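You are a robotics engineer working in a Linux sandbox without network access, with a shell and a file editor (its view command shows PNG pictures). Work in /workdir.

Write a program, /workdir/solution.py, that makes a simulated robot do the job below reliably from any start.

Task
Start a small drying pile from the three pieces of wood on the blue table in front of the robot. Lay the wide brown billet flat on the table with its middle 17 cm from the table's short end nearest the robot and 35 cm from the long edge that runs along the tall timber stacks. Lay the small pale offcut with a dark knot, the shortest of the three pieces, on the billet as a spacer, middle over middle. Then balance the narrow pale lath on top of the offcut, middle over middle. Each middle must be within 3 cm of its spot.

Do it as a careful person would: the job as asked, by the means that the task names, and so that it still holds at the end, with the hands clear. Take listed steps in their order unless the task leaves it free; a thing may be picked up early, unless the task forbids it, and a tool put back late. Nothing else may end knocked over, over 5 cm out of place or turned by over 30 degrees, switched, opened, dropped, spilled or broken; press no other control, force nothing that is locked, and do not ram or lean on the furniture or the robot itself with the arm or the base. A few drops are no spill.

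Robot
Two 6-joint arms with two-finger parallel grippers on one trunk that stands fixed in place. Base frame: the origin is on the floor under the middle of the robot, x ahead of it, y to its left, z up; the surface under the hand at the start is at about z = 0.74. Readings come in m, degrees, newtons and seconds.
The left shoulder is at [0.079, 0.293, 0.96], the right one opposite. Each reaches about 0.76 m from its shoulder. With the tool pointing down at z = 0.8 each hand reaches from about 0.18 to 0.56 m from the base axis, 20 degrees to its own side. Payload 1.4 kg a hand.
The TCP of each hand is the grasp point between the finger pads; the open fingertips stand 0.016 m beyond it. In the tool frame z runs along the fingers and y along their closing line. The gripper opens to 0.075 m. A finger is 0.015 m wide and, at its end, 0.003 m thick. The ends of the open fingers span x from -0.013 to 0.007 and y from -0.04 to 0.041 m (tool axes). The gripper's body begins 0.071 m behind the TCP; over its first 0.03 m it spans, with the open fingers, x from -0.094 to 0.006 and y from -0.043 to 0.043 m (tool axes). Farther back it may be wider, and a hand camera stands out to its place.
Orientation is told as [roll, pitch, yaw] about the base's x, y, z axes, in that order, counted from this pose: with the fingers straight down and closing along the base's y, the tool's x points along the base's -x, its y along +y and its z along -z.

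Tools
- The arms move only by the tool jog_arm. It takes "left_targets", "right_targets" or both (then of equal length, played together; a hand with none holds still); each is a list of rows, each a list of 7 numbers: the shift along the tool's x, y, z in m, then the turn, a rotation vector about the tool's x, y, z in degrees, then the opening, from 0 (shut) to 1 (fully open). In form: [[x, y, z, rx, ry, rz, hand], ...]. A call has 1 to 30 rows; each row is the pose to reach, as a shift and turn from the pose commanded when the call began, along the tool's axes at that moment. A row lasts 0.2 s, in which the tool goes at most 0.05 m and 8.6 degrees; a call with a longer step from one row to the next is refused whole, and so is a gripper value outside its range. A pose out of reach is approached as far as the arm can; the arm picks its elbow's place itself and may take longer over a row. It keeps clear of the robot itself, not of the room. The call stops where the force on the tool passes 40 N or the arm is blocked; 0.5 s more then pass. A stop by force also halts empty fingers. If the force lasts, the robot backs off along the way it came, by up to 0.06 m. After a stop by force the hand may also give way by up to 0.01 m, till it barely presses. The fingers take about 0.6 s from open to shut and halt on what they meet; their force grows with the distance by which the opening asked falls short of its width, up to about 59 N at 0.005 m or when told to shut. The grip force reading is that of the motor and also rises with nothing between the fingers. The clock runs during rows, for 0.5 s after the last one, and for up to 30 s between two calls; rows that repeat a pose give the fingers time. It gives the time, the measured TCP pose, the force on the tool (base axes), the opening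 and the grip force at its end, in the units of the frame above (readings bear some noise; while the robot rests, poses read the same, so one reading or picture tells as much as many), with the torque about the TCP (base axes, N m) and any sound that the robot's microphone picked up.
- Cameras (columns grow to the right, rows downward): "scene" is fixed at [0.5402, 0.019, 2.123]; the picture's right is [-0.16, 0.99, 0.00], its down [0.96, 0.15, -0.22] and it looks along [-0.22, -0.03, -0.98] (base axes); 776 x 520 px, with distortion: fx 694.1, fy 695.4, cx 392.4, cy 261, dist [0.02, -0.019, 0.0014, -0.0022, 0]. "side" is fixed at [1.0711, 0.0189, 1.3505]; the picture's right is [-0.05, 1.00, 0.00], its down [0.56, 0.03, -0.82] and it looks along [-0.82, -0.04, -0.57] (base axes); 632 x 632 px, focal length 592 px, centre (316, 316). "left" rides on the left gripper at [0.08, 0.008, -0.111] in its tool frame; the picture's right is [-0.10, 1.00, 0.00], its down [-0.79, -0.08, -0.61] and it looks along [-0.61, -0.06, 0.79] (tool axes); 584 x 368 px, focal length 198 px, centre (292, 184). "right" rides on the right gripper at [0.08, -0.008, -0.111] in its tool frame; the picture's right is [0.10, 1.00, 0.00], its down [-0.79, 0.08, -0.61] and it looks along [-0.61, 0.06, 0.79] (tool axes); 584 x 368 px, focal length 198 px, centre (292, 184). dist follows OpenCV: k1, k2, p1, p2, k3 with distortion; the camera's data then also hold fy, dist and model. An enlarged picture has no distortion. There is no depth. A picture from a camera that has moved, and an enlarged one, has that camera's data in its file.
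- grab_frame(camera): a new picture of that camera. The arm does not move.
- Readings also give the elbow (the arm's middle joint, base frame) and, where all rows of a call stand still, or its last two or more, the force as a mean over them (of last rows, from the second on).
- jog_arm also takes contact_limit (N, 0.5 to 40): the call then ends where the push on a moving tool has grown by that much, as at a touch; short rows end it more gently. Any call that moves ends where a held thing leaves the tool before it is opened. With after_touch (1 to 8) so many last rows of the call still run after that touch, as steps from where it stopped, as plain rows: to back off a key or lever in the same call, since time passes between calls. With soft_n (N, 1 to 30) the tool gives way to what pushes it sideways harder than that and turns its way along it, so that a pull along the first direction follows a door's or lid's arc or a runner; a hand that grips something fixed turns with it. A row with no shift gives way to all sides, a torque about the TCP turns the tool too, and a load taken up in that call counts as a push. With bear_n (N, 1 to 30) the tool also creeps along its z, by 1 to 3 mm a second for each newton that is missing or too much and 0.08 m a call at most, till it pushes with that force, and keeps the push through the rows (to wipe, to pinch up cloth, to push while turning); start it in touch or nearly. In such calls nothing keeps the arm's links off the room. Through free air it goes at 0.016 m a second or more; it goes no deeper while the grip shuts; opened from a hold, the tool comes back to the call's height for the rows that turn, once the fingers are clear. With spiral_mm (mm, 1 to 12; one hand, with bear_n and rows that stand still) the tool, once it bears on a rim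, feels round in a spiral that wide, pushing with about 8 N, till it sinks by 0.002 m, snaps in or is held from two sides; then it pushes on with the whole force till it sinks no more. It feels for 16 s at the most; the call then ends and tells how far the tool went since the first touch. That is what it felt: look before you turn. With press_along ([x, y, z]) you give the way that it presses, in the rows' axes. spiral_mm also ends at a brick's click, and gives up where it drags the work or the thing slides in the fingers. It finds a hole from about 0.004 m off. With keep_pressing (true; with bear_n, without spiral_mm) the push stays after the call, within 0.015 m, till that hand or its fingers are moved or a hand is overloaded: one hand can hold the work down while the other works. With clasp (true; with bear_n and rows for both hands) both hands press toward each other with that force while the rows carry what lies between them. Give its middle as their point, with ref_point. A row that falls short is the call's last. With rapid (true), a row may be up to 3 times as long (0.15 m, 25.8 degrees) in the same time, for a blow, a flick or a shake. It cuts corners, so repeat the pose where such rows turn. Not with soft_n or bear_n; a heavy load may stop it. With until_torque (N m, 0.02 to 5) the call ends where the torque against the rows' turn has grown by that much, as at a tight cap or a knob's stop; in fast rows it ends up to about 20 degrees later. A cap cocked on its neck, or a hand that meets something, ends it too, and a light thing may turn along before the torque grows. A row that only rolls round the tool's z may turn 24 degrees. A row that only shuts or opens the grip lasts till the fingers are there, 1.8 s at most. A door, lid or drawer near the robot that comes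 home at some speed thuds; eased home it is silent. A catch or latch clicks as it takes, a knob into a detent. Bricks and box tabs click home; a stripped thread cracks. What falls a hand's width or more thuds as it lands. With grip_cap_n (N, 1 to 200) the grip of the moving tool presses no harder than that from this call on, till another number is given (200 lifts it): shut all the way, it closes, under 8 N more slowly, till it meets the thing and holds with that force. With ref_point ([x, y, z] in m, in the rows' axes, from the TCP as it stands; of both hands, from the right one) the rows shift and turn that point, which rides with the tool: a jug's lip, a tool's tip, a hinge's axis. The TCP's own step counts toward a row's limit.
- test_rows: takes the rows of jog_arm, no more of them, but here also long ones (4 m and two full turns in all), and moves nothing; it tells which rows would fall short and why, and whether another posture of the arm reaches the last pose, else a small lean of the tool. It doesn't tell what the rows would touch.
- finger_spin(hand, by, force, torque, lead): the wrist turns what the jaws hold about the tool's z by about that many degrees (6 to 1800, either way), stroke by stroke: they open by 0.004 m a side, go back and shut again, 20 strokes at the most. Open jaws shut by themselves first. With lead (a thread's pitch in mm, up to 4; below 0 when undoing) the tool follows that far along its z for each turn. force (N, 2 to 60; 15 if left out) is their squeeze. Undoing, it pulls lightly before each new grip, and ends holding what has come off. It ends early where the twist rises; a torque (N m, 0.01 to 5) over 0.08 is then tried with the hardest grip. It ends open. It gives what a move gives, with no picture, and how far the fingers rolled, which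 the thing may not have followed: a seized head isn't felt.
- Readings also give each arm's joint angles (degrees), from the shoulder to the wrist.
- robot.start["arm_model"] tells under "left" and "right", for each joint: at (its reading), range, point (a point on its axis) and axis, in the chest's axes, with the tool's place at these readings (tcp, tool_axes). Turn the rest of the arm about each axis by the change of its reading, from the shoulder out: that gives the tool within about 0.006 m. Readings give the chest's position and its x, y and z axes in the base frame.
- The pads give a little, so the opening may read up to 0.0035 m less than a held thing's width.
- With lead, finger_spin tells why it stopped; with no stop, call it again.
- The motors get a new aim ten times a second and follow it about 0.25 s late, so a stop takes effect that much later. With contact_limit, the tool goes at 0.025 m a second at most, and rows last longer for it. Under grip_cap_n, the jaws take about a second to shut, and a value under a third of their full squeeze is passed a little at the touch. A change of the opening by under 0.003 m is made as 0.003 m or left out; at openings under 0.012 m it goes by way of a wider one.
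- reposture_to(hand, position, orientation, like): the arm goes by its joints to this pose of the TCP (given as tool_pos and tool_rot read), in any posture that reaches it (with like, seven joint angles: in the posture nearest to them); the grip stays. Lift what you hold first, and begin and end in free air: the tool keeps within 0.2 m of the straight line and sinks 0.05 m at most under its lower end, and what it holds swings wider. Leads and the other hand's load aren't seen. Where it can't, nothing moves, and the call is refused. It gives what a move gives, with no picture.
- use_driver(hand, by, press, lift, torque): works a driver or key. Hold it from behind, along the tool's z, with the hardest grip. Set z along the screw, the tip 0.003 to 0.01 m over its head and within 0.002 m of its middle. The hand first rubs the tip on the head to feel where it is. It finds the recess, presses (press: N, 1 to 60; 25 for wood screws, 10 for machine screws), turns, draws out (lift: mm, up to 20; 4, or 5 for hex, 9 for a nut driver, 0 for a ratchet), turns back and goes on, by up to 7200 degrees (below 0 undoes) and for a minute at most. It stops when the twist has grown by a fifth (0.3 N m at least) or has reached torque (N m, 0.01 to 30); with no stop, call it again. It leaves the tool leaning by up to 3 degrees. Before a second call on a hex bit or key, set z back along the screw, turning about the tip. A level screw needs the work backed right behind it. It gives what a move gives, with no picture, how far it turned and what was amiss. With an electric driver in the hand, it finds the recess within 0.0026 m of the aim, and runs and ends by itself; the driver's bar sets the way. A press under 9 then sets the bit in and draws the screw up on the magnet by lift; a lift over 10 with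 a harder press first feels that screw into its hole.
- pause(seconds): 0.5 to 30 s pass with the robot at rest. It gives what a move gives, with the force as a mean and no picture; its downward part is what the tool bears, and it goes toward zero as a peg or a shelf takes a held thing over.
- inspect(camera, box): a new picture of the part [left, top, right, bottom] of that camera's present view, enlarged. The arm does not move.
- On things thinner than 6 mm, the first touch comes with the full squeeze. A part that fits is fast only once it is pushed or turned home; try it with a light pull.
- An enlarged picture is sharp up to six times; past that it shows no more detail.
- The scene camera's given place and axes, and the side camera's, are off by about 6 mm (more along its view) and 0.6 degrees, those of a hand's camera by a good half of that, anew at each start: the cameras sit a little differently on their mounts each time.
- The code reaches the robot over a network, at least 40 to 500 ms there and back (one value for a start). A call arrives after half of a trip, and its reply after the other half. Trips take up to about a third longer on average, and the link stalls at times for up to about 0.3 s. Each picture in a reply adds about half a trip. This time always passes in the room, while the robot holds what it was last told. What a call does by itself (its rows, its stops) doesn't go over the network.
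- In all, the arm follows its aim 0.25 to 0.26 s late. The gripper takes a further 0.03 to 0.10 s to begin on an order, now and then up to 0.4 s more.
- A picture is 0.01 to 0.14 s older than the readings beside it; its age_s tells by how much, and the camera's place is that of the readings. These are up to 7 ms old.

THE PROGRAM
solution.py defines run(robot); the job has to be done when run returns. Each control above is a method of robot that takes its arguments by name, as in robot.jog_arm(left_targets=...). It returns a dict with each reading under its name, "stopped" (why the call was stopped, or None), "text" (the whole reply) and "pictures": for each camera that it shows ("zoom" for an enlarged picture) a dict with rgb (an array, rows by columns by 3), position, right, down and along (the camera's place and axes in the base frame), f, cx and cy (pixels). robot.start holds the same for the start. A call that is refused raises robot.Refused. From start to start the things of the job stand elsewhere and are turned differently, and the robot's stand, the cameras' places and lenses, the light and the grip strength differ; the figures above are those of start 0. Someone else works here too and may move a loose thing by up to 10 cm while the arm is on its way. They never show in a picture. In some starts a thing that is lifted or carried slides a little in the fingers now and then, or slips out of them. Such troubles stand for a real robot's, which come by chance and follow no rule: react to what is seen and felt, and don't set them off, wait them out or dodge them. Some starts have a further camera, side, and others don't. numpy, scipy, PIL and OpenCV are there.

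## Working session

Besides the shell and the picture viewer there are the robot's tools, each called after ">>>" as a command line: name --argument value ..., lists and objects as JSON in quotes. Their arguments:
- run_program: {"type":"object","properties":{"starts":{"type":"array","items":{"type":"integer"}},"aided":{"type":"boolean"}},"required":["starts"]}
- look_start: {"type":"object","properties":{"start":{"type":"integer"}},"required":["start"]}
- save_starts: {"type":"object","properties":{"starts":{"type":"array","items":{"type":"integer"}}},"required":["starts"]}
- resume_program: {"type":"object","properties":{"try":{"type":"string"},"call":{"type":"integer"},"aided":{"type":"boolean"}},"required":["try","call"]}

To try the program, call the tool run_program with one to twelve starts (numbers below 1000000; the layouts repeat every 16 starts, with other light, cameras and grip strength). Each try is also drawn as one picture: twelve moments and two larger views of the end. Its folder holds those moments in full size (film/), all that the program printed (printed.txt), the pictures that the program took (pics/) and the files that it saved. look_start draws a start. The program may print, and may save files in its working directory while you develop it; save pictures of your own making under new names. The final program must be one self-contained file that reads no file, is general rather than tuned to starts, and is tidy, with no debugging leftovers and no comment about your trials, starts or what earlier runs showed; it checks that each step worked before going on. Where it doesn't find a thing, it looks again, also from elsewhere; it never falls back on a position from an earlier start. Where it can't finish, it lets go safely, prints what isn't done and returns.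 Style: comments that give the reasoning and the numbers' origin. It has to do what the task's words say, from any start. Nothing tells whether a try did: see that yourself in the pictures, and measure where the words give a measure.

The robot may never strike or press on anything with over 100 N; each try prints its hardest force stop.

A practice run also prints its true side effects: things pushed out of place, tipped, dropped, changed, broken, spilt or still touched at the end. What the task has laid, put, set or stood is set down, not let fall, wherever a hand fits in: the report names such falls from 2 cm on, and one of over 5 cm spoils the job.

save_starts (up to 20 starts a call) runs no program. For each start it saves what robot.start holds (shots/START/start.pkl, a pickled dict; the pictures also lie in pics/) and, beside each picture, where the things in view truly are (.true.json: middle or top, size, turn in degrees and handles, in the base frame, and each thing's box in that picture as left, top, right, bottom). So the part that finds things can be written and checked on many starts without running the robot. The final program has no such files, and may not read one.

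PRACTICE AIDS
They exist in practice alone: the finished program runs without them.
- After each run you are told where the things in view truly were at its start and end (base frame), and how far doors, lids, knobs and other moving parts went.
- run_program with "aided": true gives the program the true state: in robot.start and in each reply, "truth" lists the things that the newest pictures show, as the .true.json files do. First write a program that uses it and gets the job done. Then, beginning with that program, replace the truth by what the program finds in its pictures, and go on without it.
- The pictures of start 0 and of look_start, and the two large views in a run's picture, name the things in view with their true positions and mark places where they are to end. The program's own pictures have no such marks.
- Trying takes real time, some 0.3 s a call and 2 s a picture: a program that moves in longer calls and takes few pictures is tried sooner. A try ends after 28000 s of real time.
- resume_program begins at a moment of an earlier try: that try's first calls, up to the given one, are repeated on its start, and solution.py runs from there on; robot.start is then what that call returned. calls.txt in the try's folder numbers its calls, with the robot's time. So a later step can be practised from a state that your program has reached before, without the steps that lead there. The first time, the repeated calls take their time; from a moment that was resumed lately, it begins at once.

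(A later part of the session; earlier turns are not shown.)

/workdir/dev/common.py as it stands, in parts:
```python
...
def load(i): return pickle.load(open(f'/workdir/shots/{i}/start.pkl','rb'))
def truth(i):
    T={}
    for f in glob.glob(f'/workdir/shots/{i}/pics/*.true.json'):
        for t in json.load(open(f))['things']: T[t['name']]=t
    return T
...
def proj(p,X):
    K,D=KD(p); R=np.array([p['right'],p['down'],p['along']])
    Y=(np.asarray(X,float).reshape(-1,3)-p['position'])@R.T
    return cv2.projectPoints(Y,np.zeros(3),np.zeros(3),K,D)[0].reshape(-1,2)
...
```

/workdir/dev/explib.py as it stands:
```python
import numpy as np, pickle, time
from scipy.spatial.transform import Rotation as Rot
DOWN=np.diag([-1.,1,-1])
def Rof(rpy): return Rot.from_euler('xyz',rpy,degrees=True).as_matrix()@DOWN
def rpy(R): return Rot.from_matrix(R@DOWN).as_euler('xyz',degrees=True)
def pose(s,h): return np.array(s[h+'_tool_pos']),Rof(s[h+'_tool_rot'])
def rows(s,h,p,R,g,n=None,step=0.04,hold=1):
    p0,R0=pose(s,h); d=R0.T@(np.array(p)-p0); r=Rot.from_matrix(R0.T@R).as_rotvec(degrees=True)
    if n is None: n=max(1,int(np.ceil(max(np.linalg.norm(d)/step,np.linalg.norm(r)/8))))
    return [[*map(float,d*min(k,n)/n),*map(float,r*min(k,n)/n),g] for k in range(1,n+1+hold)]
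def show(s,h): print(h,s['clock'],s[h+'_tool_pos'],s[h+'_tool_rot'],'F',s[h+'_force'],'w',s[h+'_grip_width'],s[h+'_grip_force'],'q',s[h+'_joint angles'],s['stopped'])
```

```bash
cd /workdir; cat runs/003_start9/printed.txt
```

```text
g 1 yaw -90 [(-30, '0.256'), (-15, '0.244'), (0, '0.229'), (5, '0.225'), (10, '0.219'), (15, '0.213'), (30, '0.200'), (45, '0.120 [1 joint 4 at its end (1 is at the shoulder]')]
g 1 yaw -60 [(-30, '0.273'), (-15, '0.243'), (0, '0.223'), (5, '0.218'), (10, '0.213'), (15, '0.208'), (30, '0.196'), (45, '0.123 [1 joint 4 at its end (1 is at the shoulder]')]
g 1 yaw -30 [(-30, '0.304'), (-15, '0.282'), (0, '0.204'), (5, '0.199'), (10, '0.193'), (15, '0.189'), (30, '0.180'), (45, '0.126 [1 joint 4 at its end (1 is at the shoulder]')]
g 1 yaw 0 [(-30, "0.149 [2 the arm would meet the robot's body]"), (-15, '0.298'), (0, '0.173'), (5, '0.169'), (10, '0.167'), (15, '0.163'), (30, '0.152'), (45, '0.130 [1 joint 4 at its end (1 is at the shoulder]')]
g 1 yaw 30 [(-30, "0.143 [2 the arm would meet the robot's body]"), (-15, '0.290'), (0, '0.202'), (5, '0.197'), (10, '0.193'), (15, '0.189'), (30, '0.179'), (45, '0.133 [1 joint 4 at its end (1 is at the shoulder]')]
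g 0 yaw -90 [(-30, '0.256'), (-15, '0.244'), (0, '0.229'), (5, '0.225'), (10, '0.219'), (15, '0.213'), (30, '0.200'), (45, '0.120 [1 joint 4 at its end (1 is at the shoulder]')]
g 0 yaw -60 [(-30, '0.273'), (-15, '0.243'), (0, '0.223'), (5, '0.218'), (10, '0.213'), (15, '0.208'), (30, '0.196'), (45, '0.123 [1 joint 4 at its end (1 is at the shoulder]')]
g 0 yaw -30 [(-30, '0.304'), (-15, '0.282'), (0, '0.204'), (5, '0.199'), (10, '0.193'), (15, '0.189'), (30, '0.180'), (45, '0.126 [1 joint 4 at its end (1 is at the shoulder]')]
g 0 yaw 0 [(-30, "0.149 [2 the arm would meet the robot's body]"), (-15, '0.298'), (0, '0.173'), (5, '0.169'), (10, '0.167'), (15, '0.163'), (30, '0.152'), (45, '0.130 [1 joint 4 at its end (1 is at the shoulder]')]
g 0 yaw 30 [(-30, "0.143 [2 the arm would meet the robot's body]"), (-15, '0.290'), (0, '0.202'), (5, '0.197'), (10, '0.193'), (15, '0.189'), (30, '0.179'), (45, '0.133 [1 joint 4 at its end (1 is at the shoulder]')]
z 0.75 ['0.230', '0.259']
z 0.78 ['0.229', '0.173']
z 0.8 ['0.229', '0.174']
z 0.82 ['0.223', '0.174']
z 0.85 ['0.212', '0.174']
pitch -40 0.230
pitch -20 0.230
pitch 20 0.230
pitch 40 0.123 [1 joint 4 at its end (1 is at the shoulder]
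shut yaw -90 [(0, '0.208'), (10, '0.195'), (20, '0.180'), (30, '0.165'), (45, '0.120 [1 joint 4 at its end (1 is at the shoulder]')]
shut yaw -60 [(0, '0.200'), (10, '0.186'), (20, '0.173'), (30, '0.166'), (45, '0.122 [1 joint 4 at its end (1 is at the shoulder]')]
shut yaw -30 [(0, '0.188'), (10, '0.176'), (20, '0.168'), (30, '0.164'), (45, '0.126 [1 joint 4 at its end (1 is at the shoulder]')]
shut yaw 0 [(0, '0.172'), (10, '0.168'), (20, '0.163'), (30, '0.159'), (45, '0.130 [1 joint 4 at its end (1 is at the shoulder]')]
```

```bash
cd /workdir; cat dev/explib.py > solution.py; cat >> solution.py <<'E'
def run(robot):
    s=robot.start; log=[]
    T=lambda s,n:[t for t in s['truth'] if n in t['name']][0]
    def snap(s,c,tag):
        a=robot.grab_frame(camera=c); log.append((tag,c,{k:v for k,v in s.items() if k!='pictures'},a)); return a
    def go(h,p,R,g,**k):
        nonlocal s
        kw={x:k.pop(x) for x in list(k) if x in('contact_limit','bear_n','grip_cap_n')}
        s=robot.jog_arm(**{h+'_targets':rows(s,h,p,R,g,**k)},**kw); show(s,h)
    def rel(h,d,g,**k):
        p,R=pose(s,h); go(h,p+d,R,g,**k)
    s=robot.jog_arm(left_targets=rows(s,'left',[0.28,0.5,0.98],Rof([0,0,30]),1,n=14),right_targets=rows(s,'right',[0.28,-0.5,0.98],Rof([0,0,-30]),1,n=14))
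    a=snap(s,'scene','park'); b=T(a,'billet'); c=np.array(b['centre']); goal=np.array(T(a,'table')['top'])
    h='right'
    R=Rof([0,10,0])
    if c[0]<0.255:
        go(h,[c[0]+0.02,c[1],0.88],R,1); snap(s,h,'drag hover')
        go(h,[c[0]+0.012,c[1],0.80],R,1); snap(s,h,'drag low')
        for i in range(9): rel(h,[0,0,-0.005],1)
        a=snap(s,h,'pressed'); print(T(a,'billet'))
        for i in range(2):
            rel(h,[0.045,0,0],1,step=0.01); a=snap(s,'scene','dragged'); print(T(a,'billet'))
        rel(h,[0,0,0.08],1)
    a=snap(s,'scene','x'); b=T(a,'billet'); print(b); c=np.array(b['centre'])
    R=Rof([0,0,90+((b['yaw']+90)%180-90)])
    for z in (0.90,0.85,0.81,0.79):
        go(h,[c[0],c[1],z],R,1); snap(s,h,f'hover {z}')
    go(h,[c[0],c[1],0.765],R,1,step=0.01); a=snap(s,h,'down'); print(T(a,'billet'))
    rel(h,[0,0,0],0,hold=0); a=snap(s,h,'shut'); print(T(a,'billet'))
    rel(h,[0,0,0.05],0,step=0.015); a=snap(s,h,'lifted'); print(T(a,'billet'))
    go(h,[goal[0],goal[1],0.81],R,0,step=0.02); a=snap(s,h,'over'); print(T(a,'billet'))
    rel(h,[0,0,-0.03],0,step=0.01)
    for i in range(8):
        rel(h,[0,0,-0.004],0); print(T(s,'billet'))
    a=snap(s,h,'placed'); print(T(a,'billet'))
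    rel(h,[0,0,0],1,hold=0); a=snap(s,h,'opened'); print(T(a,'billet'))
    rel(h,[0,0,0.08],1,step=0.015); a=snap(s,h,'up'); print(T(a,'billet'))
    pickle.dump(log,open('log.pkl','wb'))
E
```

```text
(no output)
```

>>> run_program --starts '[9]' --aided true

```text
start 9: the program ran to its end; ended at 49 s after 52 calls; force stops 0; side effects: none; picture: runs/004_start9/film.png
truly, at the start (base frame, m): wide wooden billet middle [0.186, -0.086, 0.749], turned 180.0 degrees; far table top top [0.32, -0.08, 0.74], turned 90.0 degrees; wooden offcut middle [0.332, 0.193, 0.751], turned 90.0 degrees; short pale lath middle [0.346, -0.366, 0.751], turned 90.0 degrees
truly, at the end (base frame, m): wide wooden billet middle [0.213, -0.091, 0.749], turned -172.0 degrees; far table top top [0.32, -0.08, 0.74], turned 90.0 degrees; wooden offcut middle [0.332, 0.193, 0.751], turned 90.0 degrees; short pale lath middle [0.346, -0.366, 0.751], turned 90.0 degrees
 0.018], 'yaw': -172.0, 'tilt': 0, 'foot_top_z': [0.74, 0.758]}
right 40.4 [0.3231, -0.0754, 0.7777] [-0.8, -0.4, 98.0] F [-0.7, 0.4, 1.6] w 0.0 39.2 q [46.3, 34.9, 0.0, 107.7, 36.5, 90.2, -51.6] None
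{'name': 'wide wooden billet', 'centre': [0.223, -0.09, 0.749], 'size': [0.065, 0.44, 0.018], 'yaw': -172.0, 'tilt': 0, 'foot_top_z': [0.74, 0.758]}
right 41.4 [0.3226, -0.0756, 0.7739] [-0.8, -0.4, 97.9] F [-0.3, 0.2, 0.9] w 0.0 39.7 q [46.3, 35.4, 0.0, 107.9, 35.8, 90.2, -51.6] None
{'name': 'wide wooden billet', 'centre': [0.223, -0.09, 0.749], 'size': [0.065, 0.44, 0.018], 'yaw': -172.0, 'tilt': 0, 'foot_top_z': [0.74, 0.758]}
right 42.4 [0.3232, -0.075, 0.7691] [-0.9, -0.5, 97.9] F [0.0, 1.1, 1.9] w 0.0 39.0 q [46.3, 36.1, 0.0, 108.0, 34.9, 90.2, -51.6] None
{'name': 'wide wooden billet', 'centre': [0.223, -0.09, 0.749], 'size': [0.065, 0.44, 0.018], 'yaw': -172.0, 'tilt': 0, 'foot_top_z': [0.74, 0.758]}
right 43.4 [0.3229, -0.0752, 0.7652] [-0.8, -0.5, 97.9] F [0.0, 1.3, 3.2] w 0.0 39.1 q [46.3, 36.7, 0.0, 108.3, 34.1, 90.2, -51.6] None
{'name': 'wide wooden billet', 'centre': [0.223, -0.09, 0.749], 'size': [0.065, 0.44, 0.018], 'yaw': -172.0, 'tilt': 0, 'foot_top_z': [0.74, 0.758]}
right 44.4 [0.3226, -0.0752, 0.7615] [-0.8, -0.4, 97.9] F [0.0, -0.3, 1.8] w 0.0 39.8 q [46.3, 37.2, 0.0, 108.4, 33.5, 90.2, -51.6] None
{'name': 'wide wooden billet', 'centre': [0.223, -0.09, 0.749], 'size': [0.065, 0.44, 0.018], 'yaw': -172.0, 'tilt': 0, 'foot_top_z': [0.74, 0.758]}
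right 45.3 [0.3229, -0.0747, 0.7594] [-0.9, -0.5, 98.0] F [0.5, -0.1, 3.9] w 0.0 39.2 q [46.4, 37.5, 0.0, 108.5, 33.0, 90.2, -51.6] None
{'name': 'wide wooden billet', 'centre': [0.223, -0.09, 0.749], 'size': [0.065, 0.44, 0.018], 'yaw': -172.0, 'tilt': 0, 'foot_top_z': [0.74, 0.758]}
{'name': 'wide wooden billet', 'centre': [0.223, -0.09, 0.749], 'size': [0.065, 0.44, 0.018], 'yaw': -172.0, 'tilt': 0, 'foot_top_z': [0.74, 0.758]}
right 46.7 [0.2928, -0.0806, 0.7636] [5.7, 0.1, 97.4] F [-5.8, 0.8, 9.2] w 0.0742 0.0 q [47.5, 36.8, 0.0, 108.8, 38.8, 86.4, -50.1] None
{'name': 'wide wooden billet', 'centre': [0.213, -0.091, 0.749], 'size': [0.065, 0.44, 0.018], 'yaw': -172.0, 'tilt': 0, 'foot_top_z': [0.74, 0.758]}
right 48.8 [0.3101, -0.0805, 0.8268] [0.7, -0.3, 97.6] F [1.1, 0.6, -2.7] w 0.075 0.1 q [46.8, 27.6, 0.0, 106.3, 46.4, 89.3, -50.8] None
{'name': 'wide wooden billet', 'centre': [0.213, -0.091, 0.749], 'size': [0.065, 0.44, 0.018], 'yaw': -172.0, 'tilt': 0, 'foot_top_z': [0.74, 0.758]}
```

```bash
cd /workdir; sed "s/'name': 'wide wooden billet', //; s/'size': [^]]*], //" runs/004_start9/printed.txt
```

```text
right 6.8 [0.2064, -0.0853, 0.8858] [0.2, 10.0, 0.0] F [-1.6, -3.7, 0.6] w 0.075 0.0 q [44.4, 14.0, 0.0, 113.3, 59.7, 82.9, 44.0] None
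right 8.3 [0.2041, -0.0837, 0.8024] [0.7, 9.4, 0.1] F [0.1, -0.8, 1.7] w 0.075 0.1 q [45.0, 23.3, 0.0, 122.7, 40.2, 82.9, 44.5] None
right 9.5 [0.2036, -0.0835, 0.7969] [0.7, 9.5, 0.2] F [1.0, -0.3, 1.5] w 0.075 0.1 q [45.0, 24.2, 0.0, 123.0, 39.0, 82.8, 44.5] None
right 10.5 [0.2019, -0.0847, 0.791] [0.6, 9.6, 0.2] F [0.3, -0.9, 2.2] w 0.075 0.1 q [45.1, 25.0, 0.0, 123.7, 37.7, 82.8, 44.6] None
right 11.4 [0.2019, -0.0848, 0.7862] [0.6, 9.5, 0.2] F [1.5, 0.5, 0.9] w 0.075 0.1 q [45.1, 25.7, 0.0, 124.1, 36.5, 82.8, 44.6] None
right 12.4 [0.2016, -0.085, 0.7808] [0.6, 9.5, 0.2] F [-1.2, -1.8, 1.0] w 0.075 0.0 q [45.2, 26.6, 0.0, 124.4, 35.4, 82.8, 44.6] None
right 13.4 [0.2024, -0.0837, 0.7756] [0.7, 9.5, 0.2] F [-0.1, -1.4, 1.1] w 0.075 0.1 q [45.2, 27.6, 0.0, 124.4, 34.2, 82.8, 44.7] None
right 14.4 [0.2028, -0.0835, 0.7746] [0.8, 9.3, 0.2] F [0.4, -0.4, 5.1] w 0.075 0.0 q [45.1, 27.7, 0.0, 124.5, 33.9, 82.8, 44.7] None
right 15.4 [0.2028, -0.0832, 0.7742] [0.9, 9.3, 0.2] F [-1.1, -1.9, 9.8] w 0.075 0.1 q [45.2, 27.7, 0.0, 124.5, 33.8, 82.8, 44.7] None
right 16.4 [0.203, -0.0831, 0.7739] [0.8, 9.4, 0.2] F [-0.7, -2.3, 13.8] w 0.0748 0.0 q [45.2, 27.9, 0.0, 124.4, 33.8, 82.8, 44.7] None
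right 17.4 [0.203, -0.083, 0.7734] [0.6, 9.7, 0.0] F [1.3, -1.6, 17.0] w 0.0748 0.1 q [45.1, 28.3, 0.0, 124.0, 34.2, 82.7, 44.7] None
{'centre': [0.186, -0.086, 0.749], 'yaw': 180.0, 'tilt': 0, 'foot_top_z': [0.74, 0.758]}
right 19.3 [0.2122, -0.0879, 0.7719] [-0.9, 17.7, -2.4] F [-4.8, 1.4, 8.4] w 0.0748 0.1 q [40.8, 35.0, 0.0, 116.7, 42.0, 78.7, 41.7] None
{'centre': [0.186, -0.086, 0.749], 'yaw': 180.0, 'tilt': 0, 'foot_top_z': [0.74, 0.758]}
right 21.2 [0.271, -0.0875, 0.7704] [-0.6, 13.8, -0.9] F [-4.0, -1.1, 5.0] w 0.075 0.1 q [36.0, 40.0, 0.0, 105.7, 45.9, 82.3, 36.0] None
{'centre': [0.223, -0.09, 0.749], 'yaw': -172.0, 'tilt': 0, 'foot_top_z': [0.74, 0.758]}
right 22.6 [0.2806, -0.0849, 0.8353] [0.6, 10.7, -0.2] F [0.0, 0.2, -1.5] w 0.075 0.0 q [35.9, 30.6, 0.0, 102.5, 55.2, 83.2, 35.6] None
{'centre': [0.223, -0.09, 0.749], 'yaw': -172.0, 'tilt': 0, 'foot_top_z': [0.74, 0.758]}
right 26.1 [0.224, -0.0893, 0.9005] [-0.2, 0.5, 97.7] F [2.4, 2.8, -0.9] w 0.075 0.1 q [58.4, 9.0, 0.0, 113.3, 57.9, 90.4, -39.3] None
right 27.4 [0.2253, -0.0899, 0.854] [-0.7, -0.3, 98.7] F [-1.4, -0.2, 1.3] w 0.075 0.1 q [58.1, 12.3, 0.0, 120.7, 46.3, 90.3, -40.6] None
right 28.5 [0.2252, -0.0894, 0.8303] [-0.7, -0.4, 98.4] F [0.0, 0.2, 1.8] w 0.075 0.1 q [58.2, 15.2, 0.0, 123.4, 40.7, 90.3, -40.2] None
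right 29.4 [0.2252, -0.0895, 0.8302] [-0.7, -0.4, 98.4] F [0.4, 0.3, 1.1] w 0.075 0.0 q [58.2, 15.2, 0.0, 123.4, 40.7, 90.3, -40.2] None
right 30.4 [0.2252, -0.0895, 0.8302] [-0.7, -0.4, 98.4] F [-1.1, 0.5, 1.3] w 0.075 0.0 q [58.2, 15.2, 0.0, 123.4, 40.7, 90.3, -40.2] None
{'centre': [0.223, -0.09, 0.749], 'yaw': -172.0, 'tilt': 0, 'foot_top_z': [0.74, 0.758]}
right 31.9 [0.224, -0.0911, 0.8275] [-0.2, 0.0, 98.4] F [0.9, 1.5, 1.1] w 0.0 39.1 q [58.1, 15.7, 0.0, 123.5, 40.6, 90.1, -40.3] None
{'centre': [0.223, -0.09, 0.749], 'yaw': -172.0, 'tilt': 0, 'foot_top_z': [0.74, 0.758]}
right 33.6 [0.2229, -0.0936, 0.8724] [0.3, 0.5, 98.3] F [0.9, 0.3, -2.5] w 0.0 39.2 q [58.0, 10.7, 0.0, 118.2, 51.8, 90.1, -40.3] None
{'centre': [0.223, -0.09, 0.749], 'yaw': -172.0, 'tilt': 0, 'foot_top_z': [0.74, 0.758]}
right 35.7 [0.3193, -0.0793, 0.8175] [-0.4, -0.1, 97.9] F [-2.5, -3.4, 1.3] w 0.0 38.6 q [46.3, 29.4, 0.0, 105.9, 44.3, 90.2, -51.6] None
{'centre': [0.223, -0.09, 0.749], 'yaw': -172.0, 'tilt': 0, 'foot_top_z': [0.74, 0.758]}
right 37.4 [0.3224, -0.0752, 0.7898] [-0.8, -0.4, 98.0] F [-1.8, -1.0, 1.3] w 0.0 39.3 q [46.4, 33.3, 0.0, 107.0, 38.8, 90.2, -51.6] None
right 38.4 [0.3231, -0.0746, 0.7862] [-0.8, -0.4, 98.0] F [0.2, -0.8, 2.0] w 0.0 38.9 q [46.4, 33.9, 0.0, 107.1, 38.2, 90.2, -51.6] None
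{'centre': [0.223, -0.09, 0.749], 'yaw': -172.0, 'tilt': 0, 'foot_top_z': [0.74, 0.758]}
right 39.4 [0.3228, -0.0752, 0.7818] [-0.8, -0.4, 98.0] F [0.7, 0.2, 1.8] w 0.0 39.3 q [46.4, 34.4, 0.0, 107.4, 37.3, 90.2, -51.6] None
{'centre': [0.223, -0.09, 0.749], 'yaw': -172.0, 'tilt': 0, 'foot_top_z': [0.74, 0.758]}
right 40.4 [0.3231, -0.0754, 0.7777] [-0.8, -0.4, 98.0] F [-0.7, 0.4, 1.6] w 0.0 39.2 q [46.3, 34.9, 0.0, 107.7, 36.5, 90.2, -51.6] None
{'centre': [0.223, -0.09, 0.749], 'yaw': -172.0, 'tilt': 0, 'foot_top_z': [0.74, 0.758]}
right 41.4 [0.3226, -0.0756, 0.7739] [-0.8, -0.4, 97.9] F [-0.3, 0.2, 0.9] w 0.0 39.7 q [46.3, 35.4, 0.0, 107.9, 35.8, 90.2, -51.6] None
{'centre': [0.223, -0.09, 0.749], 'yaw': -172.0, 'tilt': 0, 'foot_top_z': [0.74, 0.758]}
right 42.4 [0.3232, -0.075, 0.7691] [-0.9, -0.5, 97.9] F [0.0, 1.1, 1.9] w 0.0 39.0 q [46.3, 36.1, 0.0, 108.0, 34.9, 90.2, -51.6] None
{'centre': [0.223, -0.09, 0.749], 'yaw': -172.0, 'tilt': 0, 'foot_top_z': [0.74, 0.758]}
right 43.4 [0.3229, -0.0752, 0.7652] [-0.8, -0.5, 97.9] F [0.0, 1.3, 3.2] w 0.0 39.1 q [46.3, 36.7, 0.0, 108.3, 34.1, 90.2, -51.6] None
{'centre': [0.223, -0.09, 0.749], 'yaw': -172.0, 'tilt': 0, 'foot_top_z': [0.74, 0.758]}
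right 44.4 [0.3226, -0.0752, 0.7615] [-0.8, -0.4, 97.9] F [0.0, -0.3, 1.8] w 0.0 39.8 q [46.3, 37.2, 0.0, 108.4, 33.5, 90.2, -51.6] None
{'centre': [0.223, -0.09, 0.749], 'yaw': -172.0, 'tilt': 0, 'foot_top_z': [0.74, 0.758]}
right 45.3 [0.3229, -0.0747, 0.7594] [-0.9, -0.5, 98.0] F [0.5, -0.1, 3.9] w 0.0 39.2 q [46.4, 37.5, 0.0, 108.5, 33.0, 90.2, -51.6] None
{'centre': [0.223, -0.09, 0.749], 'yaw': -172.0, 'tilt': 0, 'foot_top_z': [0.74, 0.758]}
{'centre': [0.223, -0.09, 0.749], 'yaw': -172.0, 'tilt': 0, 'foot_top_z': [0.74, 0.758]}
right 46.7 [0.2928, -0.0806, 0.7636] [5.7, 0.1, 97.4] F [-5.8, 0.8, 9.2] w 0.0742 0.0 q [47.5, 36.8, 0.0, 108.8, 38.8, 86.4, -50.1] None
{'centre': [0.213, -0.091, 0.749], 'yaw': -172.0, 'tilt': 0, 'foot_top_z': [0.74, 0.758]}
right 48.8 [0.3101, -0.0805, 0.8268] [0.7, -0.3, 97.6] F [1.1, 0.6, -2.7] w 0.075 0.1 q [46.8, 27.6, 0.0, 106.3, 46.4, 89.3, -50.8] None
{'centre': [0.213, -0.091, 0.749], 'yaw': -172.0, 'tilt': 0, 'foot_top_z': [0.74, 0.758]}
```

```bash
cd /workdir; cat >> dev/common.py <<'E'
def montage(ims,path,cols=3,W=640,H=420,labels=None):
    out=[]
    for i,im in enumerate(ims):
        h,w=im.shape[:2]; sc=min(W/w,H/h)
        im=cv2.resize(im,None,fx=sc,fy=sc,interpolation=cv2.INTER_AREA); o=np.zeros((H,W,3),np.uint8); o[:im.shape[0],:im.shape[1]]=im[:H,:W]
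        if labels: cv2.putText(o,str(labels[i]),(5,18),0,0.6,(255,255,0),2)
        out.append(o)
    while len(out)%cols: out.append(out[0]*0)
    cv2.imwrite(path,np.vstack([np.hstack(out[r:r+cols]) for r in range(0,len(out),cols)])[...,::-1])
E
python3 - <<'E'
import sys; sys.path.insert(0,'/workdir/dev')
from common import *
L=pickle.load(open('/workdir/runs/004_start9/log.pkl','rb'))
L=[L[i] for i in (1,3,4,5,7,9)]
montage([l[3]['pictures'][l[1]]['rgb'] for l in L],'/workdir/pics/o.png',labels=[l[0] for l in L],W=584,H=390)
E
```

```text
(no output)
```

View /workdir/pics/o.png

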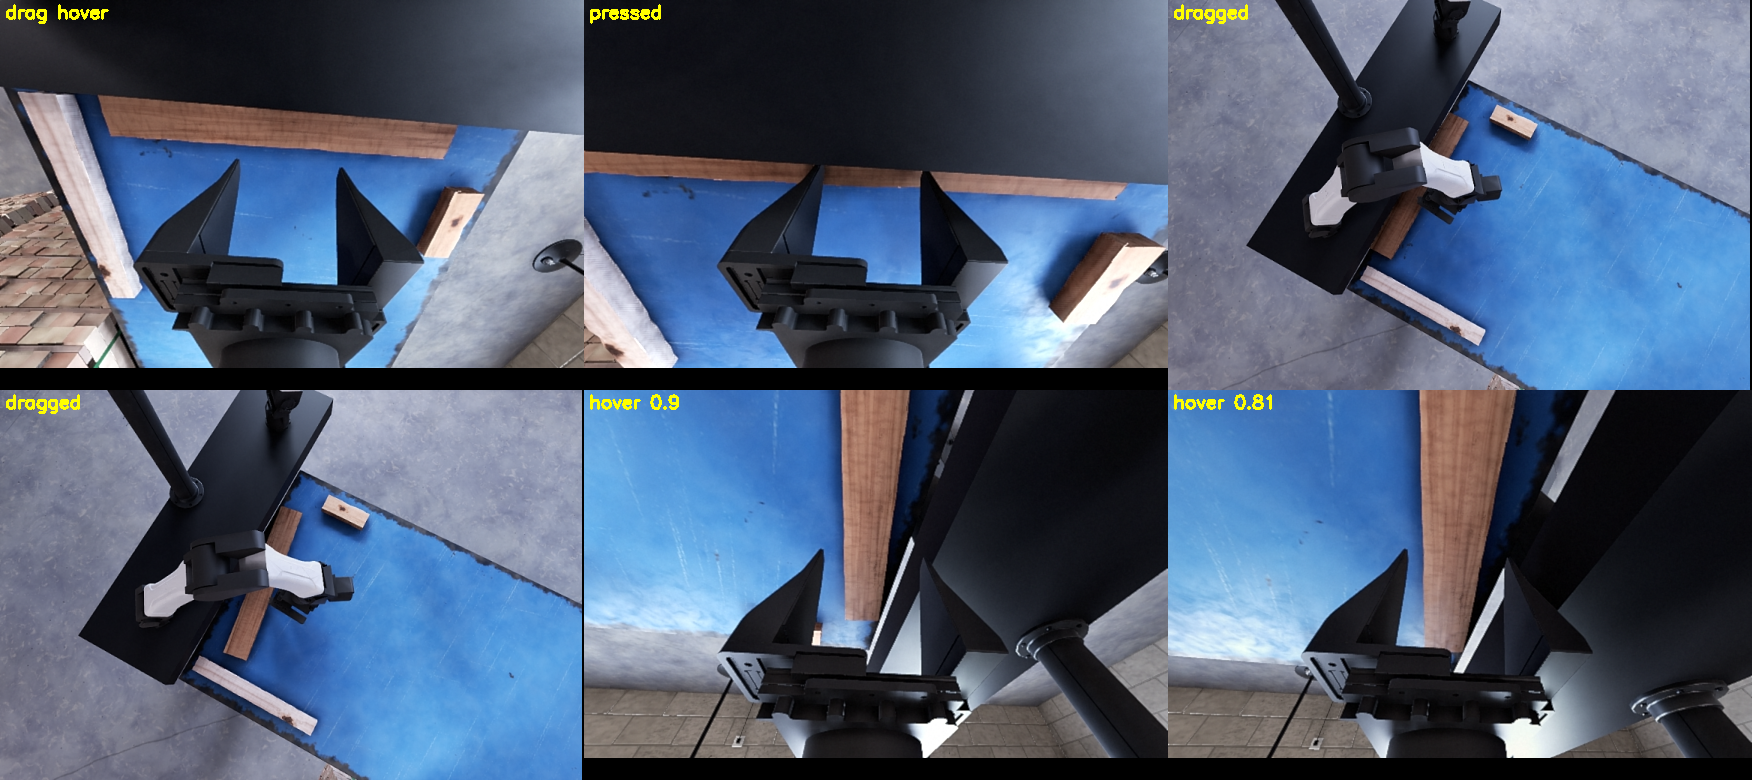

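```bash
cd /workdir; python3 - <<'E'
import sys; sys.path.insert(0,'/workdir/dev')
from common import *
ims=[];lab=[]
for i in range(0,20,1):
    s=load(i)
    h='left' if i%2 else 'right'
    ims.append(s['pictures'][h]['rgb']);lab.append(f'{i} {h}')
montage(ims,'/workdir/pics/o.png',cols=4,W=480,H=303,labels=lab)
E
```

```text
(no output)
```

View /workdir/pics/o.png

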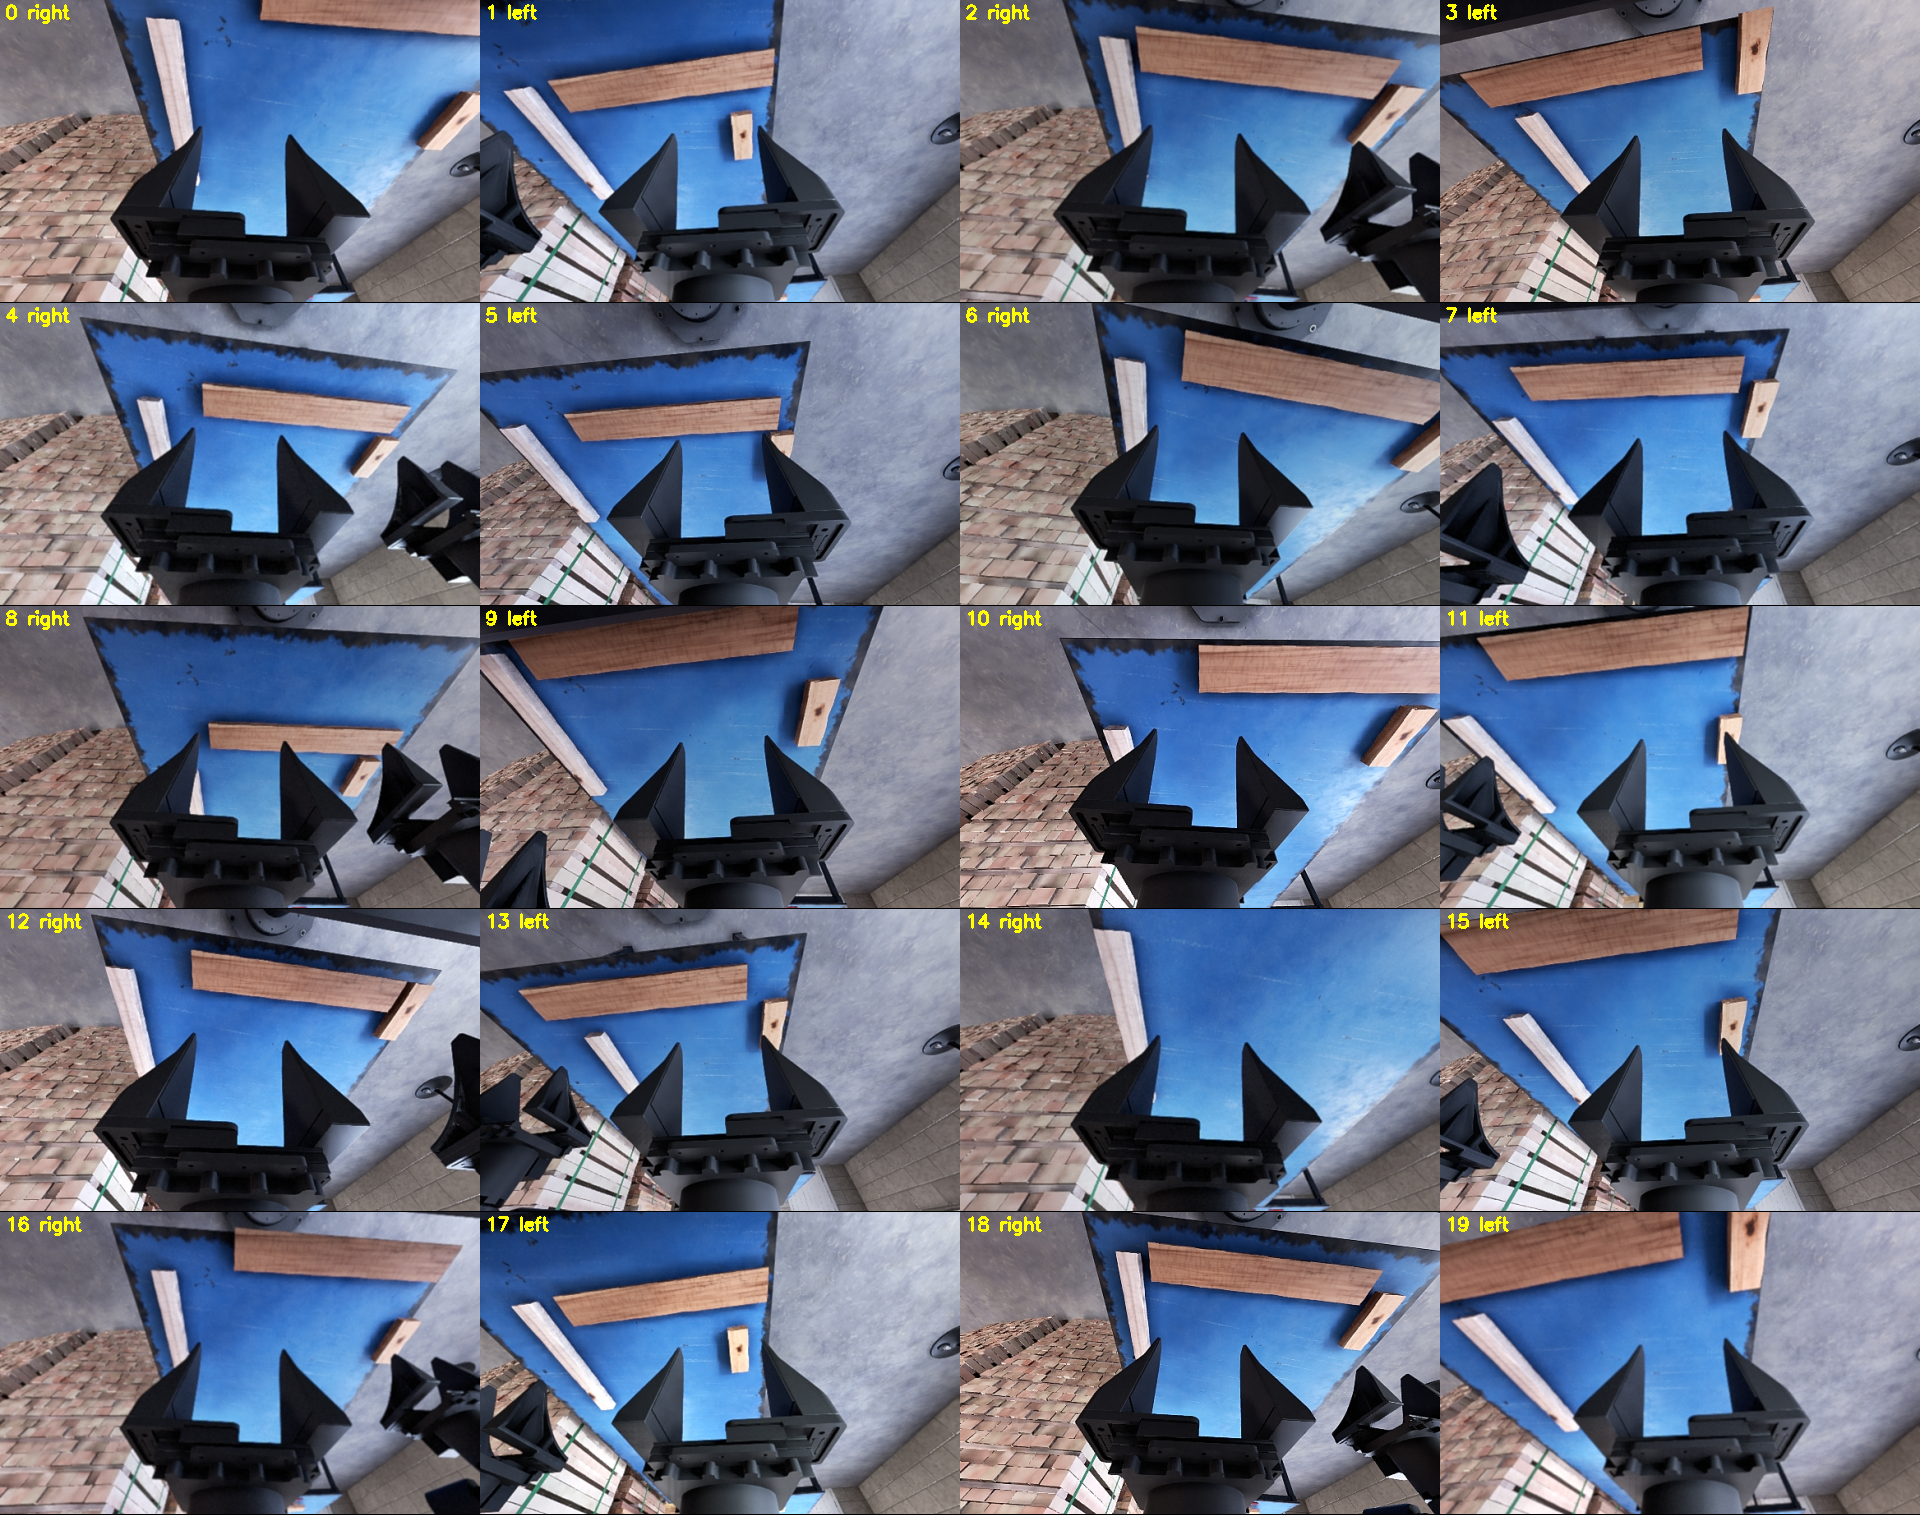

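>>> save_starts --starts '[20,21,22,23,24,25,26,27,28,29,30,31,32,33,34,35,36,37,38,39]'

```text
shots/20: start.pkl, pics/000_scene.true.json, pics/000_right.true.json, pics/000_left.true.json, pics/000_side.true.json
shots/21: start.pkl, pics/000_scene.true.json, pics/000_right.true.json, pics/000_left.true.json, pics/000_side.true.json
shots/22: start.pkl, pics/000_scene.true.json, pics/000_right.true.json, pics/000_left.true.json, pics/000_side.true.json
shots/23: start.pkl, pics/000_scene.true.json, pics/000_right.true.json, pics/000_left.true.json, pics/000_side.true.json
shots/24: start.pkl, pics/000_scene.true.json, pics/000_right.true.json, pics/000_left.true.json, pics/000_side.true.json
shots/25: start.pkl, pics/000_scene.true.json, pics/000_right.true.json, pics/000_left.true.json, pics/000_side.true.json
shots/26: start.pkl, pics/000_scene.true.json, pics/000_right.true.json, pics/000_left.true.json, pics/000_side.true.json
shots/27: start.pkl, pics/000_scene.true.json, pics/000_right.true.json, pics/000_left.true.json, pics/000_side.true.json
shots/28: start.pkl, pics/000_scene.true.json, pics/000_right.true.json, pics/000_left.true.json, pics/000_side.true.json
shots/29: start.pkl, pics/000_scene.true.json, pics/000_right.true.json, pics/000_left.true.json, pics/000_side.true.json
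shots/30: start.pkl, pics/000_scene.true.json, pics/000_right.true.json, pics/000_left.true.json, pics/000_side.true.json
shots/31: start.pkl, pics/000_scene.true.json, pics/000_right.true.json, pics/000_left.true.json, pics/000_side.true.json
shots/32: start.pkl, pics/000_scene.true.json, pics/000_right.true.json, pics/000_left.true.json, pics/000_side.true.json
shots/33: start.pkl, pics/000_scene.true.json, pics/000_right.true.json, pics/000_left.true.json, pics/000_side.true.json
shots/34: start.pkl, pics/000_scene.true.json, pics/000_right.true.json, pics/000_left.true.json, pics/000_side.true.json
shots/35: start.pkl, pics/000_scene.true.json, pics/000_right.true.json, pics/000_left.true.json, pics/000_side.true.json
shots/36: start.pkl, pics/000_scene.true.json, pics/000_right.true.json, pics/000_left.true.json, pics/000_side.true.json
shots/37: start.pkl, pics/000_scene.true.json, pics/000_right.true.json, pics/000_left.true.json, pics/000_side.true.json
shots/38: start.pkl, pics/000_scene.true.json, pics/000_right.true.json, pics/000_left.true.json, pics/000_side.true.json
shots/39: start.pkl, pics/000_scene.true.json, pics/000_right.true.json, pics/000_left.true.json, pics/000_side.true.json
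```

```bash
cd /workdir; cat > dev/fit0.py <<'E'
import sys; sys.path.insert(0,'/workdir/dev')
from common import *
from explib import *
from scipy.optimize import least_squares
from scipy.ndimage import map_coordinates
import itertools
def boxes(things):
    out=[]
    for t in things:
        if 'centre' in t:
            out.append((np.array(t['centre']),Rot.from_euler('z',t['yaw']-90,degrees=True).as_matrix() if False else Rot.from_euler('z',t['yaw']+90 if 'billet' in t['name'] else t['yaw']-90,degrees=True).as_matrix(),np.array([t['size'][1],t['size'][0],t['size'][2]])/2))
    return out
def sil(b,eye,step=0.006):
    c,R,h=b; e=R.T@(eye-c); P=[];D=[]
    for a in range(3):
        i,j=[k for k in range(3) if k!=a]
        for si,sj in itertools.product((-1,1),repeat=2):
            if (si*e[i]>h[i])!=(sj*e[j]>h[j]):
                n=max(1,int(2*h[a]/step)); p=np.zeros((n,3)); p[:,a]=((np.arange(n)+.5)/n*2-1)*h[a]; p[:,i]=si*h[i]; p[:,j]=sj*h[j]
                P.append(c+p@R.T); D.append(np.tile(R[:,a],(n,1)))
    return np.vstack(P),np.vstack(D)
def moved(p,x,pivot):
    R=Rot.from_rotvec(x[3:]).as_matrix(); q=dict(p)
    q['position']=pivot+R@(p['position']-pivot)+x[:3]
    for k in('right','down','along'): q[k]=R@p[k]
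    return q
def fitcam(p,bs,pivot,dbg=None):
    im=cv2.GaussianBlur(p['rgb'].astype(np.float32),(0,0),0.7)
    c=np.log((im[...,0]+8)/(im[...,2]+8)); v=im.max(2)
    wood=np.clip((c+0.45)/0.5,0,1)*np.clip((v-45)/30,0,1)
    blue=np.clip((-c-0.25)/0.3,0,1)*np.clip((v-45)/30,0,1)
    x=np.zeros(6)
    for rng in (30,20,10,5,3,3):
        q=moved(p,x,pivot); P=[];U=[];N=[]
        for b in bs:
            X,D=sil(b,q['position']); ok=(X-q['position'])@q['along']>0.03; X,D=X[ok],D[ok]
            if not len(X): continue
            u=proj(q,X); t=proj(q,X+1e-3*D)-u; t/=np.linalg.norm(t,axis=1)[:,None]; n=np.c_[-t[:,1],t[:,0]]
            n*=np.sign(((u-proj(q,b[0]))*n).sum(1))[:,None]
            s=np.arange(-rng-4,rng+4.01,0.5); g=u[:,None]+s[None,:,None]*n[:,None]
            W=map_coordinates(wood,[g[...,1],g[...,0]],order=1); B=map_coordinates(blue,[g[...,1],g[...,0]],order=1)
            k=np.arange(8,len(s)-8); sc=np.stack([np.minimum(W[:,i-6:i].mean(1),B[:,i+1:i+7].mean(1))+0.5*(W[:,i-1]-W[:,i+1])-0.1*abs(s[i])/rng for i in k],1)
            j=sc.argmax(1); ok=sc.max(1)>0.7
            P.append(X[ok]);U.append((u+s[k[j]][:,None]*n)[ok]);N.append(n[ok])
        P,U,N=map(np.vstack,(P,U,N))
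        def res(x):
            r=((proj(moved(p,x,pivot),P)-U)*N).sum(1)/max(1,rng/4)
            return np.r_[np.sign(r)*np.sqrt(np.log1p(r*r)),x[:3]/0.02,x[3:]/0.1]
        x=least_squares(res,x,x_scale=[.01]*3+[.05]*3).x
    if dbg is not None:
        o=p['rgb'].copy()
        for b in bs:
            for u in proj(moved(p,x,pivot),sil(b,q['position'],0.003)[0]):
                if abs(u).max()<2000: cv2.circle(o,tuple(np.round(u).astype(int)),0,(0,255,0))
        dbg.append(o)
    return x,len(P)
if __name__=='__main__':
    np.set_printoptions(precision=1,suppress=True)
    dbg=[];A={'left':[],'right':[]}
    for i in range(24):
        s=load(i);bs=boxes(truth(i).values())
        for h in A:
            x,n=fitcam(s['pictures'][h],bs,np.array(s[h+'_tool_pos']),dbg); A[h].append(np.r_[x[:3]*1000,np.degrees(x[3:]),n])
        print(i,A['left'][-1],A['right'][-1])
    for h in A: print(h,np.median(A[h],0),np.std(A[h],0))
    L=pickle.load(open('/workdir/runs/004_start9/log.pkl','rb'))
    for tag,c,s,a in L:
        if c=='right':
            x,n=fitcam(a['pictures'][c],boxes(a['truth']),np.array(s[c+'_tool_pos']),dbg);print(tag,x[:3]*1000,np.degrees(x[3:]),n)
    montage(dbg[:6],'/workdir/pics/o.png',W=584,H=368)
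E
python3 dev/fit0.py
```

```text
0 [ -5.3   2.6   0.9   1.4  -3.   -2.8 185. ] [  2.2  -2.5  -3.    1.7   1.6  -2.4 158. ]
1 [  4.   12.3  -3.1   2.1   1.6  -1.1 349. ] [  4.3  -0.4   4.   -0.7   1.2  -0.2 249. ]
2 [ -1.7  13.9   2.6   2.4   1.   -3.6 263. ] [  2.6  -0.2  -4.2  -2.4  -0.5   0.  218. ]
3 [  4.2  10.4  -7.6   2.    1.   -3.5 189. ] [  0.   -1.8  -0.4  -3.    0.8  -4.4 225. ]
4 [ -3.   -6.   -0.2  -1.1  -3.3  -2.8 286. ] [  3.1   8.4   3.2   1.3  -0.3   1.  246. ]
5 [ -6.2   2.4   1.6   0.6   3.4   1.4 239. ] [  1.8   9.9   2.5   0.5  -1.1  -2.6 243. ]
6 [  4.6   3.3  -8.4   0.8  -0.8   0.4 193. ] [  6.7   2.1   5.5  -2.2   2.2   3.  127. ]
7 [ -4.1 -10.8   0.1  -0.8  -2.8   3.2 253. ] [  6.7  -0.7  -2.9  -2.6  -0.4   1.8 237. ]
8 [  3.9   1.8   0.1   0.9   0.2   1.1 262. ] [  3.1  -4.3   0.3  -1.    2.3  -3.1 211. ]
9 [ -4.7  -3.3  -1.9  -1.4   1.8  -0.  187. ] [ -4.9   4.6   3.4   2.1   1.7  -0.4 160. ]
10 [ -0.   -0.3   0.8   0.7  -0.6  -1.8 166. ] [  8.2  -2.3   5.2   1.    3.8  -5.4 114. ]
11 [ -0.9   0.8   4.3   1.7   0.3   0.7 186. ] [  6.9  -8.3   2.   -1.1   4.5   2.1 148. ]
12 [ -2.7  -2.9  -4.1   4.4  -1.2  -1.5 180. ] [  4.2  -0.3  -8.1   2.5   2.9   1.8 194. ]
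13 [ -0.8  -5.    1.3   1.5  -3.9   0.4 269. ] [  3.7  -4.3  -4.8  -0.9   0.8   1.1 279. ]
14 [ -0.5  -7.5  -1.3  -0.9  -1.2   0.7 169. ] [-0.9 -1.6 -4.   0.2  0.2 -1.9 37. ]
15 [ -2.6  -1.5  -1.9   0.9  -2.9  -0.8 235. ] [ -1.    0.8  -2.4   0.7  -1.8   0.1 189. ]
16 [  1.3  -1.7  -2.4   0.5  -3.2  -2.8 121. ] [ -4.4  -2.5   0.9   2.3   1.3  -2.6 170. ]
17 [ -1.    9.   -0.8   1.4   1.5  -1.1 359. ] [  1.3   1.5  -0.7  -0.4   1.    0.2 286. ]
18 [ -0.3   6.9  -3.9   2.4   1.4  -3.9 197. ] [  2.2  -2.3   1.4  -2.6  -0.1  -0.3 252. ]
19 [  0.6   4.9  -0.5   1.8   1.8  -3.2 206. ] [ -4.2 -12.1  -4.4   1.2   1.1  -3.9 203. ]
20 [ -3.    1.4  -0.5  -1.3  -3.5  -2.4 311. ] [  3.4   9.7   2.6   1.   -1.1   0.8 249. ]
21 [ -2.4   7.    1.    0.7   3.3   1.3 240. ] [ -4.7  -0.1   3.2   0.6  -0.8  -2.2 226. ]
22 [  0.   -3.1  -3.7   0.1  -1.    0.4 194. ] [  6.3   1.6   1.8  -2.4   2.3   3.  178. ]
23 [ -9.2  -8.5   0.8  -1.   -2.5   3.6 268. ] [  4.5   0.2  -4.   -3.3   0.1   1.9 196. ]
left [ -0.9   1.1  -0.5   0.8  -0.7  -1.  220.5] [ 3.3  6.4  2.9  1.4  2.2  2.1 57.9]
right [  2.8  -0.3   0.6  -0.1   0.9  -0.1 207. ] [ 3.8  4.9  3.6  1.8  1.6  2.3 56. ]
drag hover [-3.   1.3  3.1] [ 0.6  2.6 -0.6] 156
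drag low [-2.4 -3.4  3.4] [ 1.2  2.5 -0.5] 134
pressed [-1.9  3.2  4.3] [-0.   3.  -1.1] 114
hover 0.9 [-4.5 -1.  -1.3] [-1.7  3.1 -0.6] 58
hover 0.85 [-8.4 -2.5 -3.1] [-0.9  1.1 -0.2] 46
hover 0.81 [-7.8 -2.8 -4.1] [-1.1  0.7 -0.3] 40
hover 0.79 [-7.8 -2.8 -4. ] [-1.1  0.7 -0.3] 40
down [-7.8 -2.6 -3.8] [-1.   0.7 -0.2] 40
shut [-6.9 -3.  -4.1] [-1.5  1.3 -0.5] 37
lifted [-8.  -4.3 -1.1] [-1.7  1.3 -0.6] 49
over [ -4.3 -10.7  -0.9] [-0.6  1.8  0. ] 43
placed [-2.9 -0.4  2.9] [-0.3  0.5 -0. ] 25
opened [-6.  -0.8  2.8] [0.1 0.4 0.4] 32
up [-6.2 -2.7  3. ] [-0.5  0.4  0.1] 60
```

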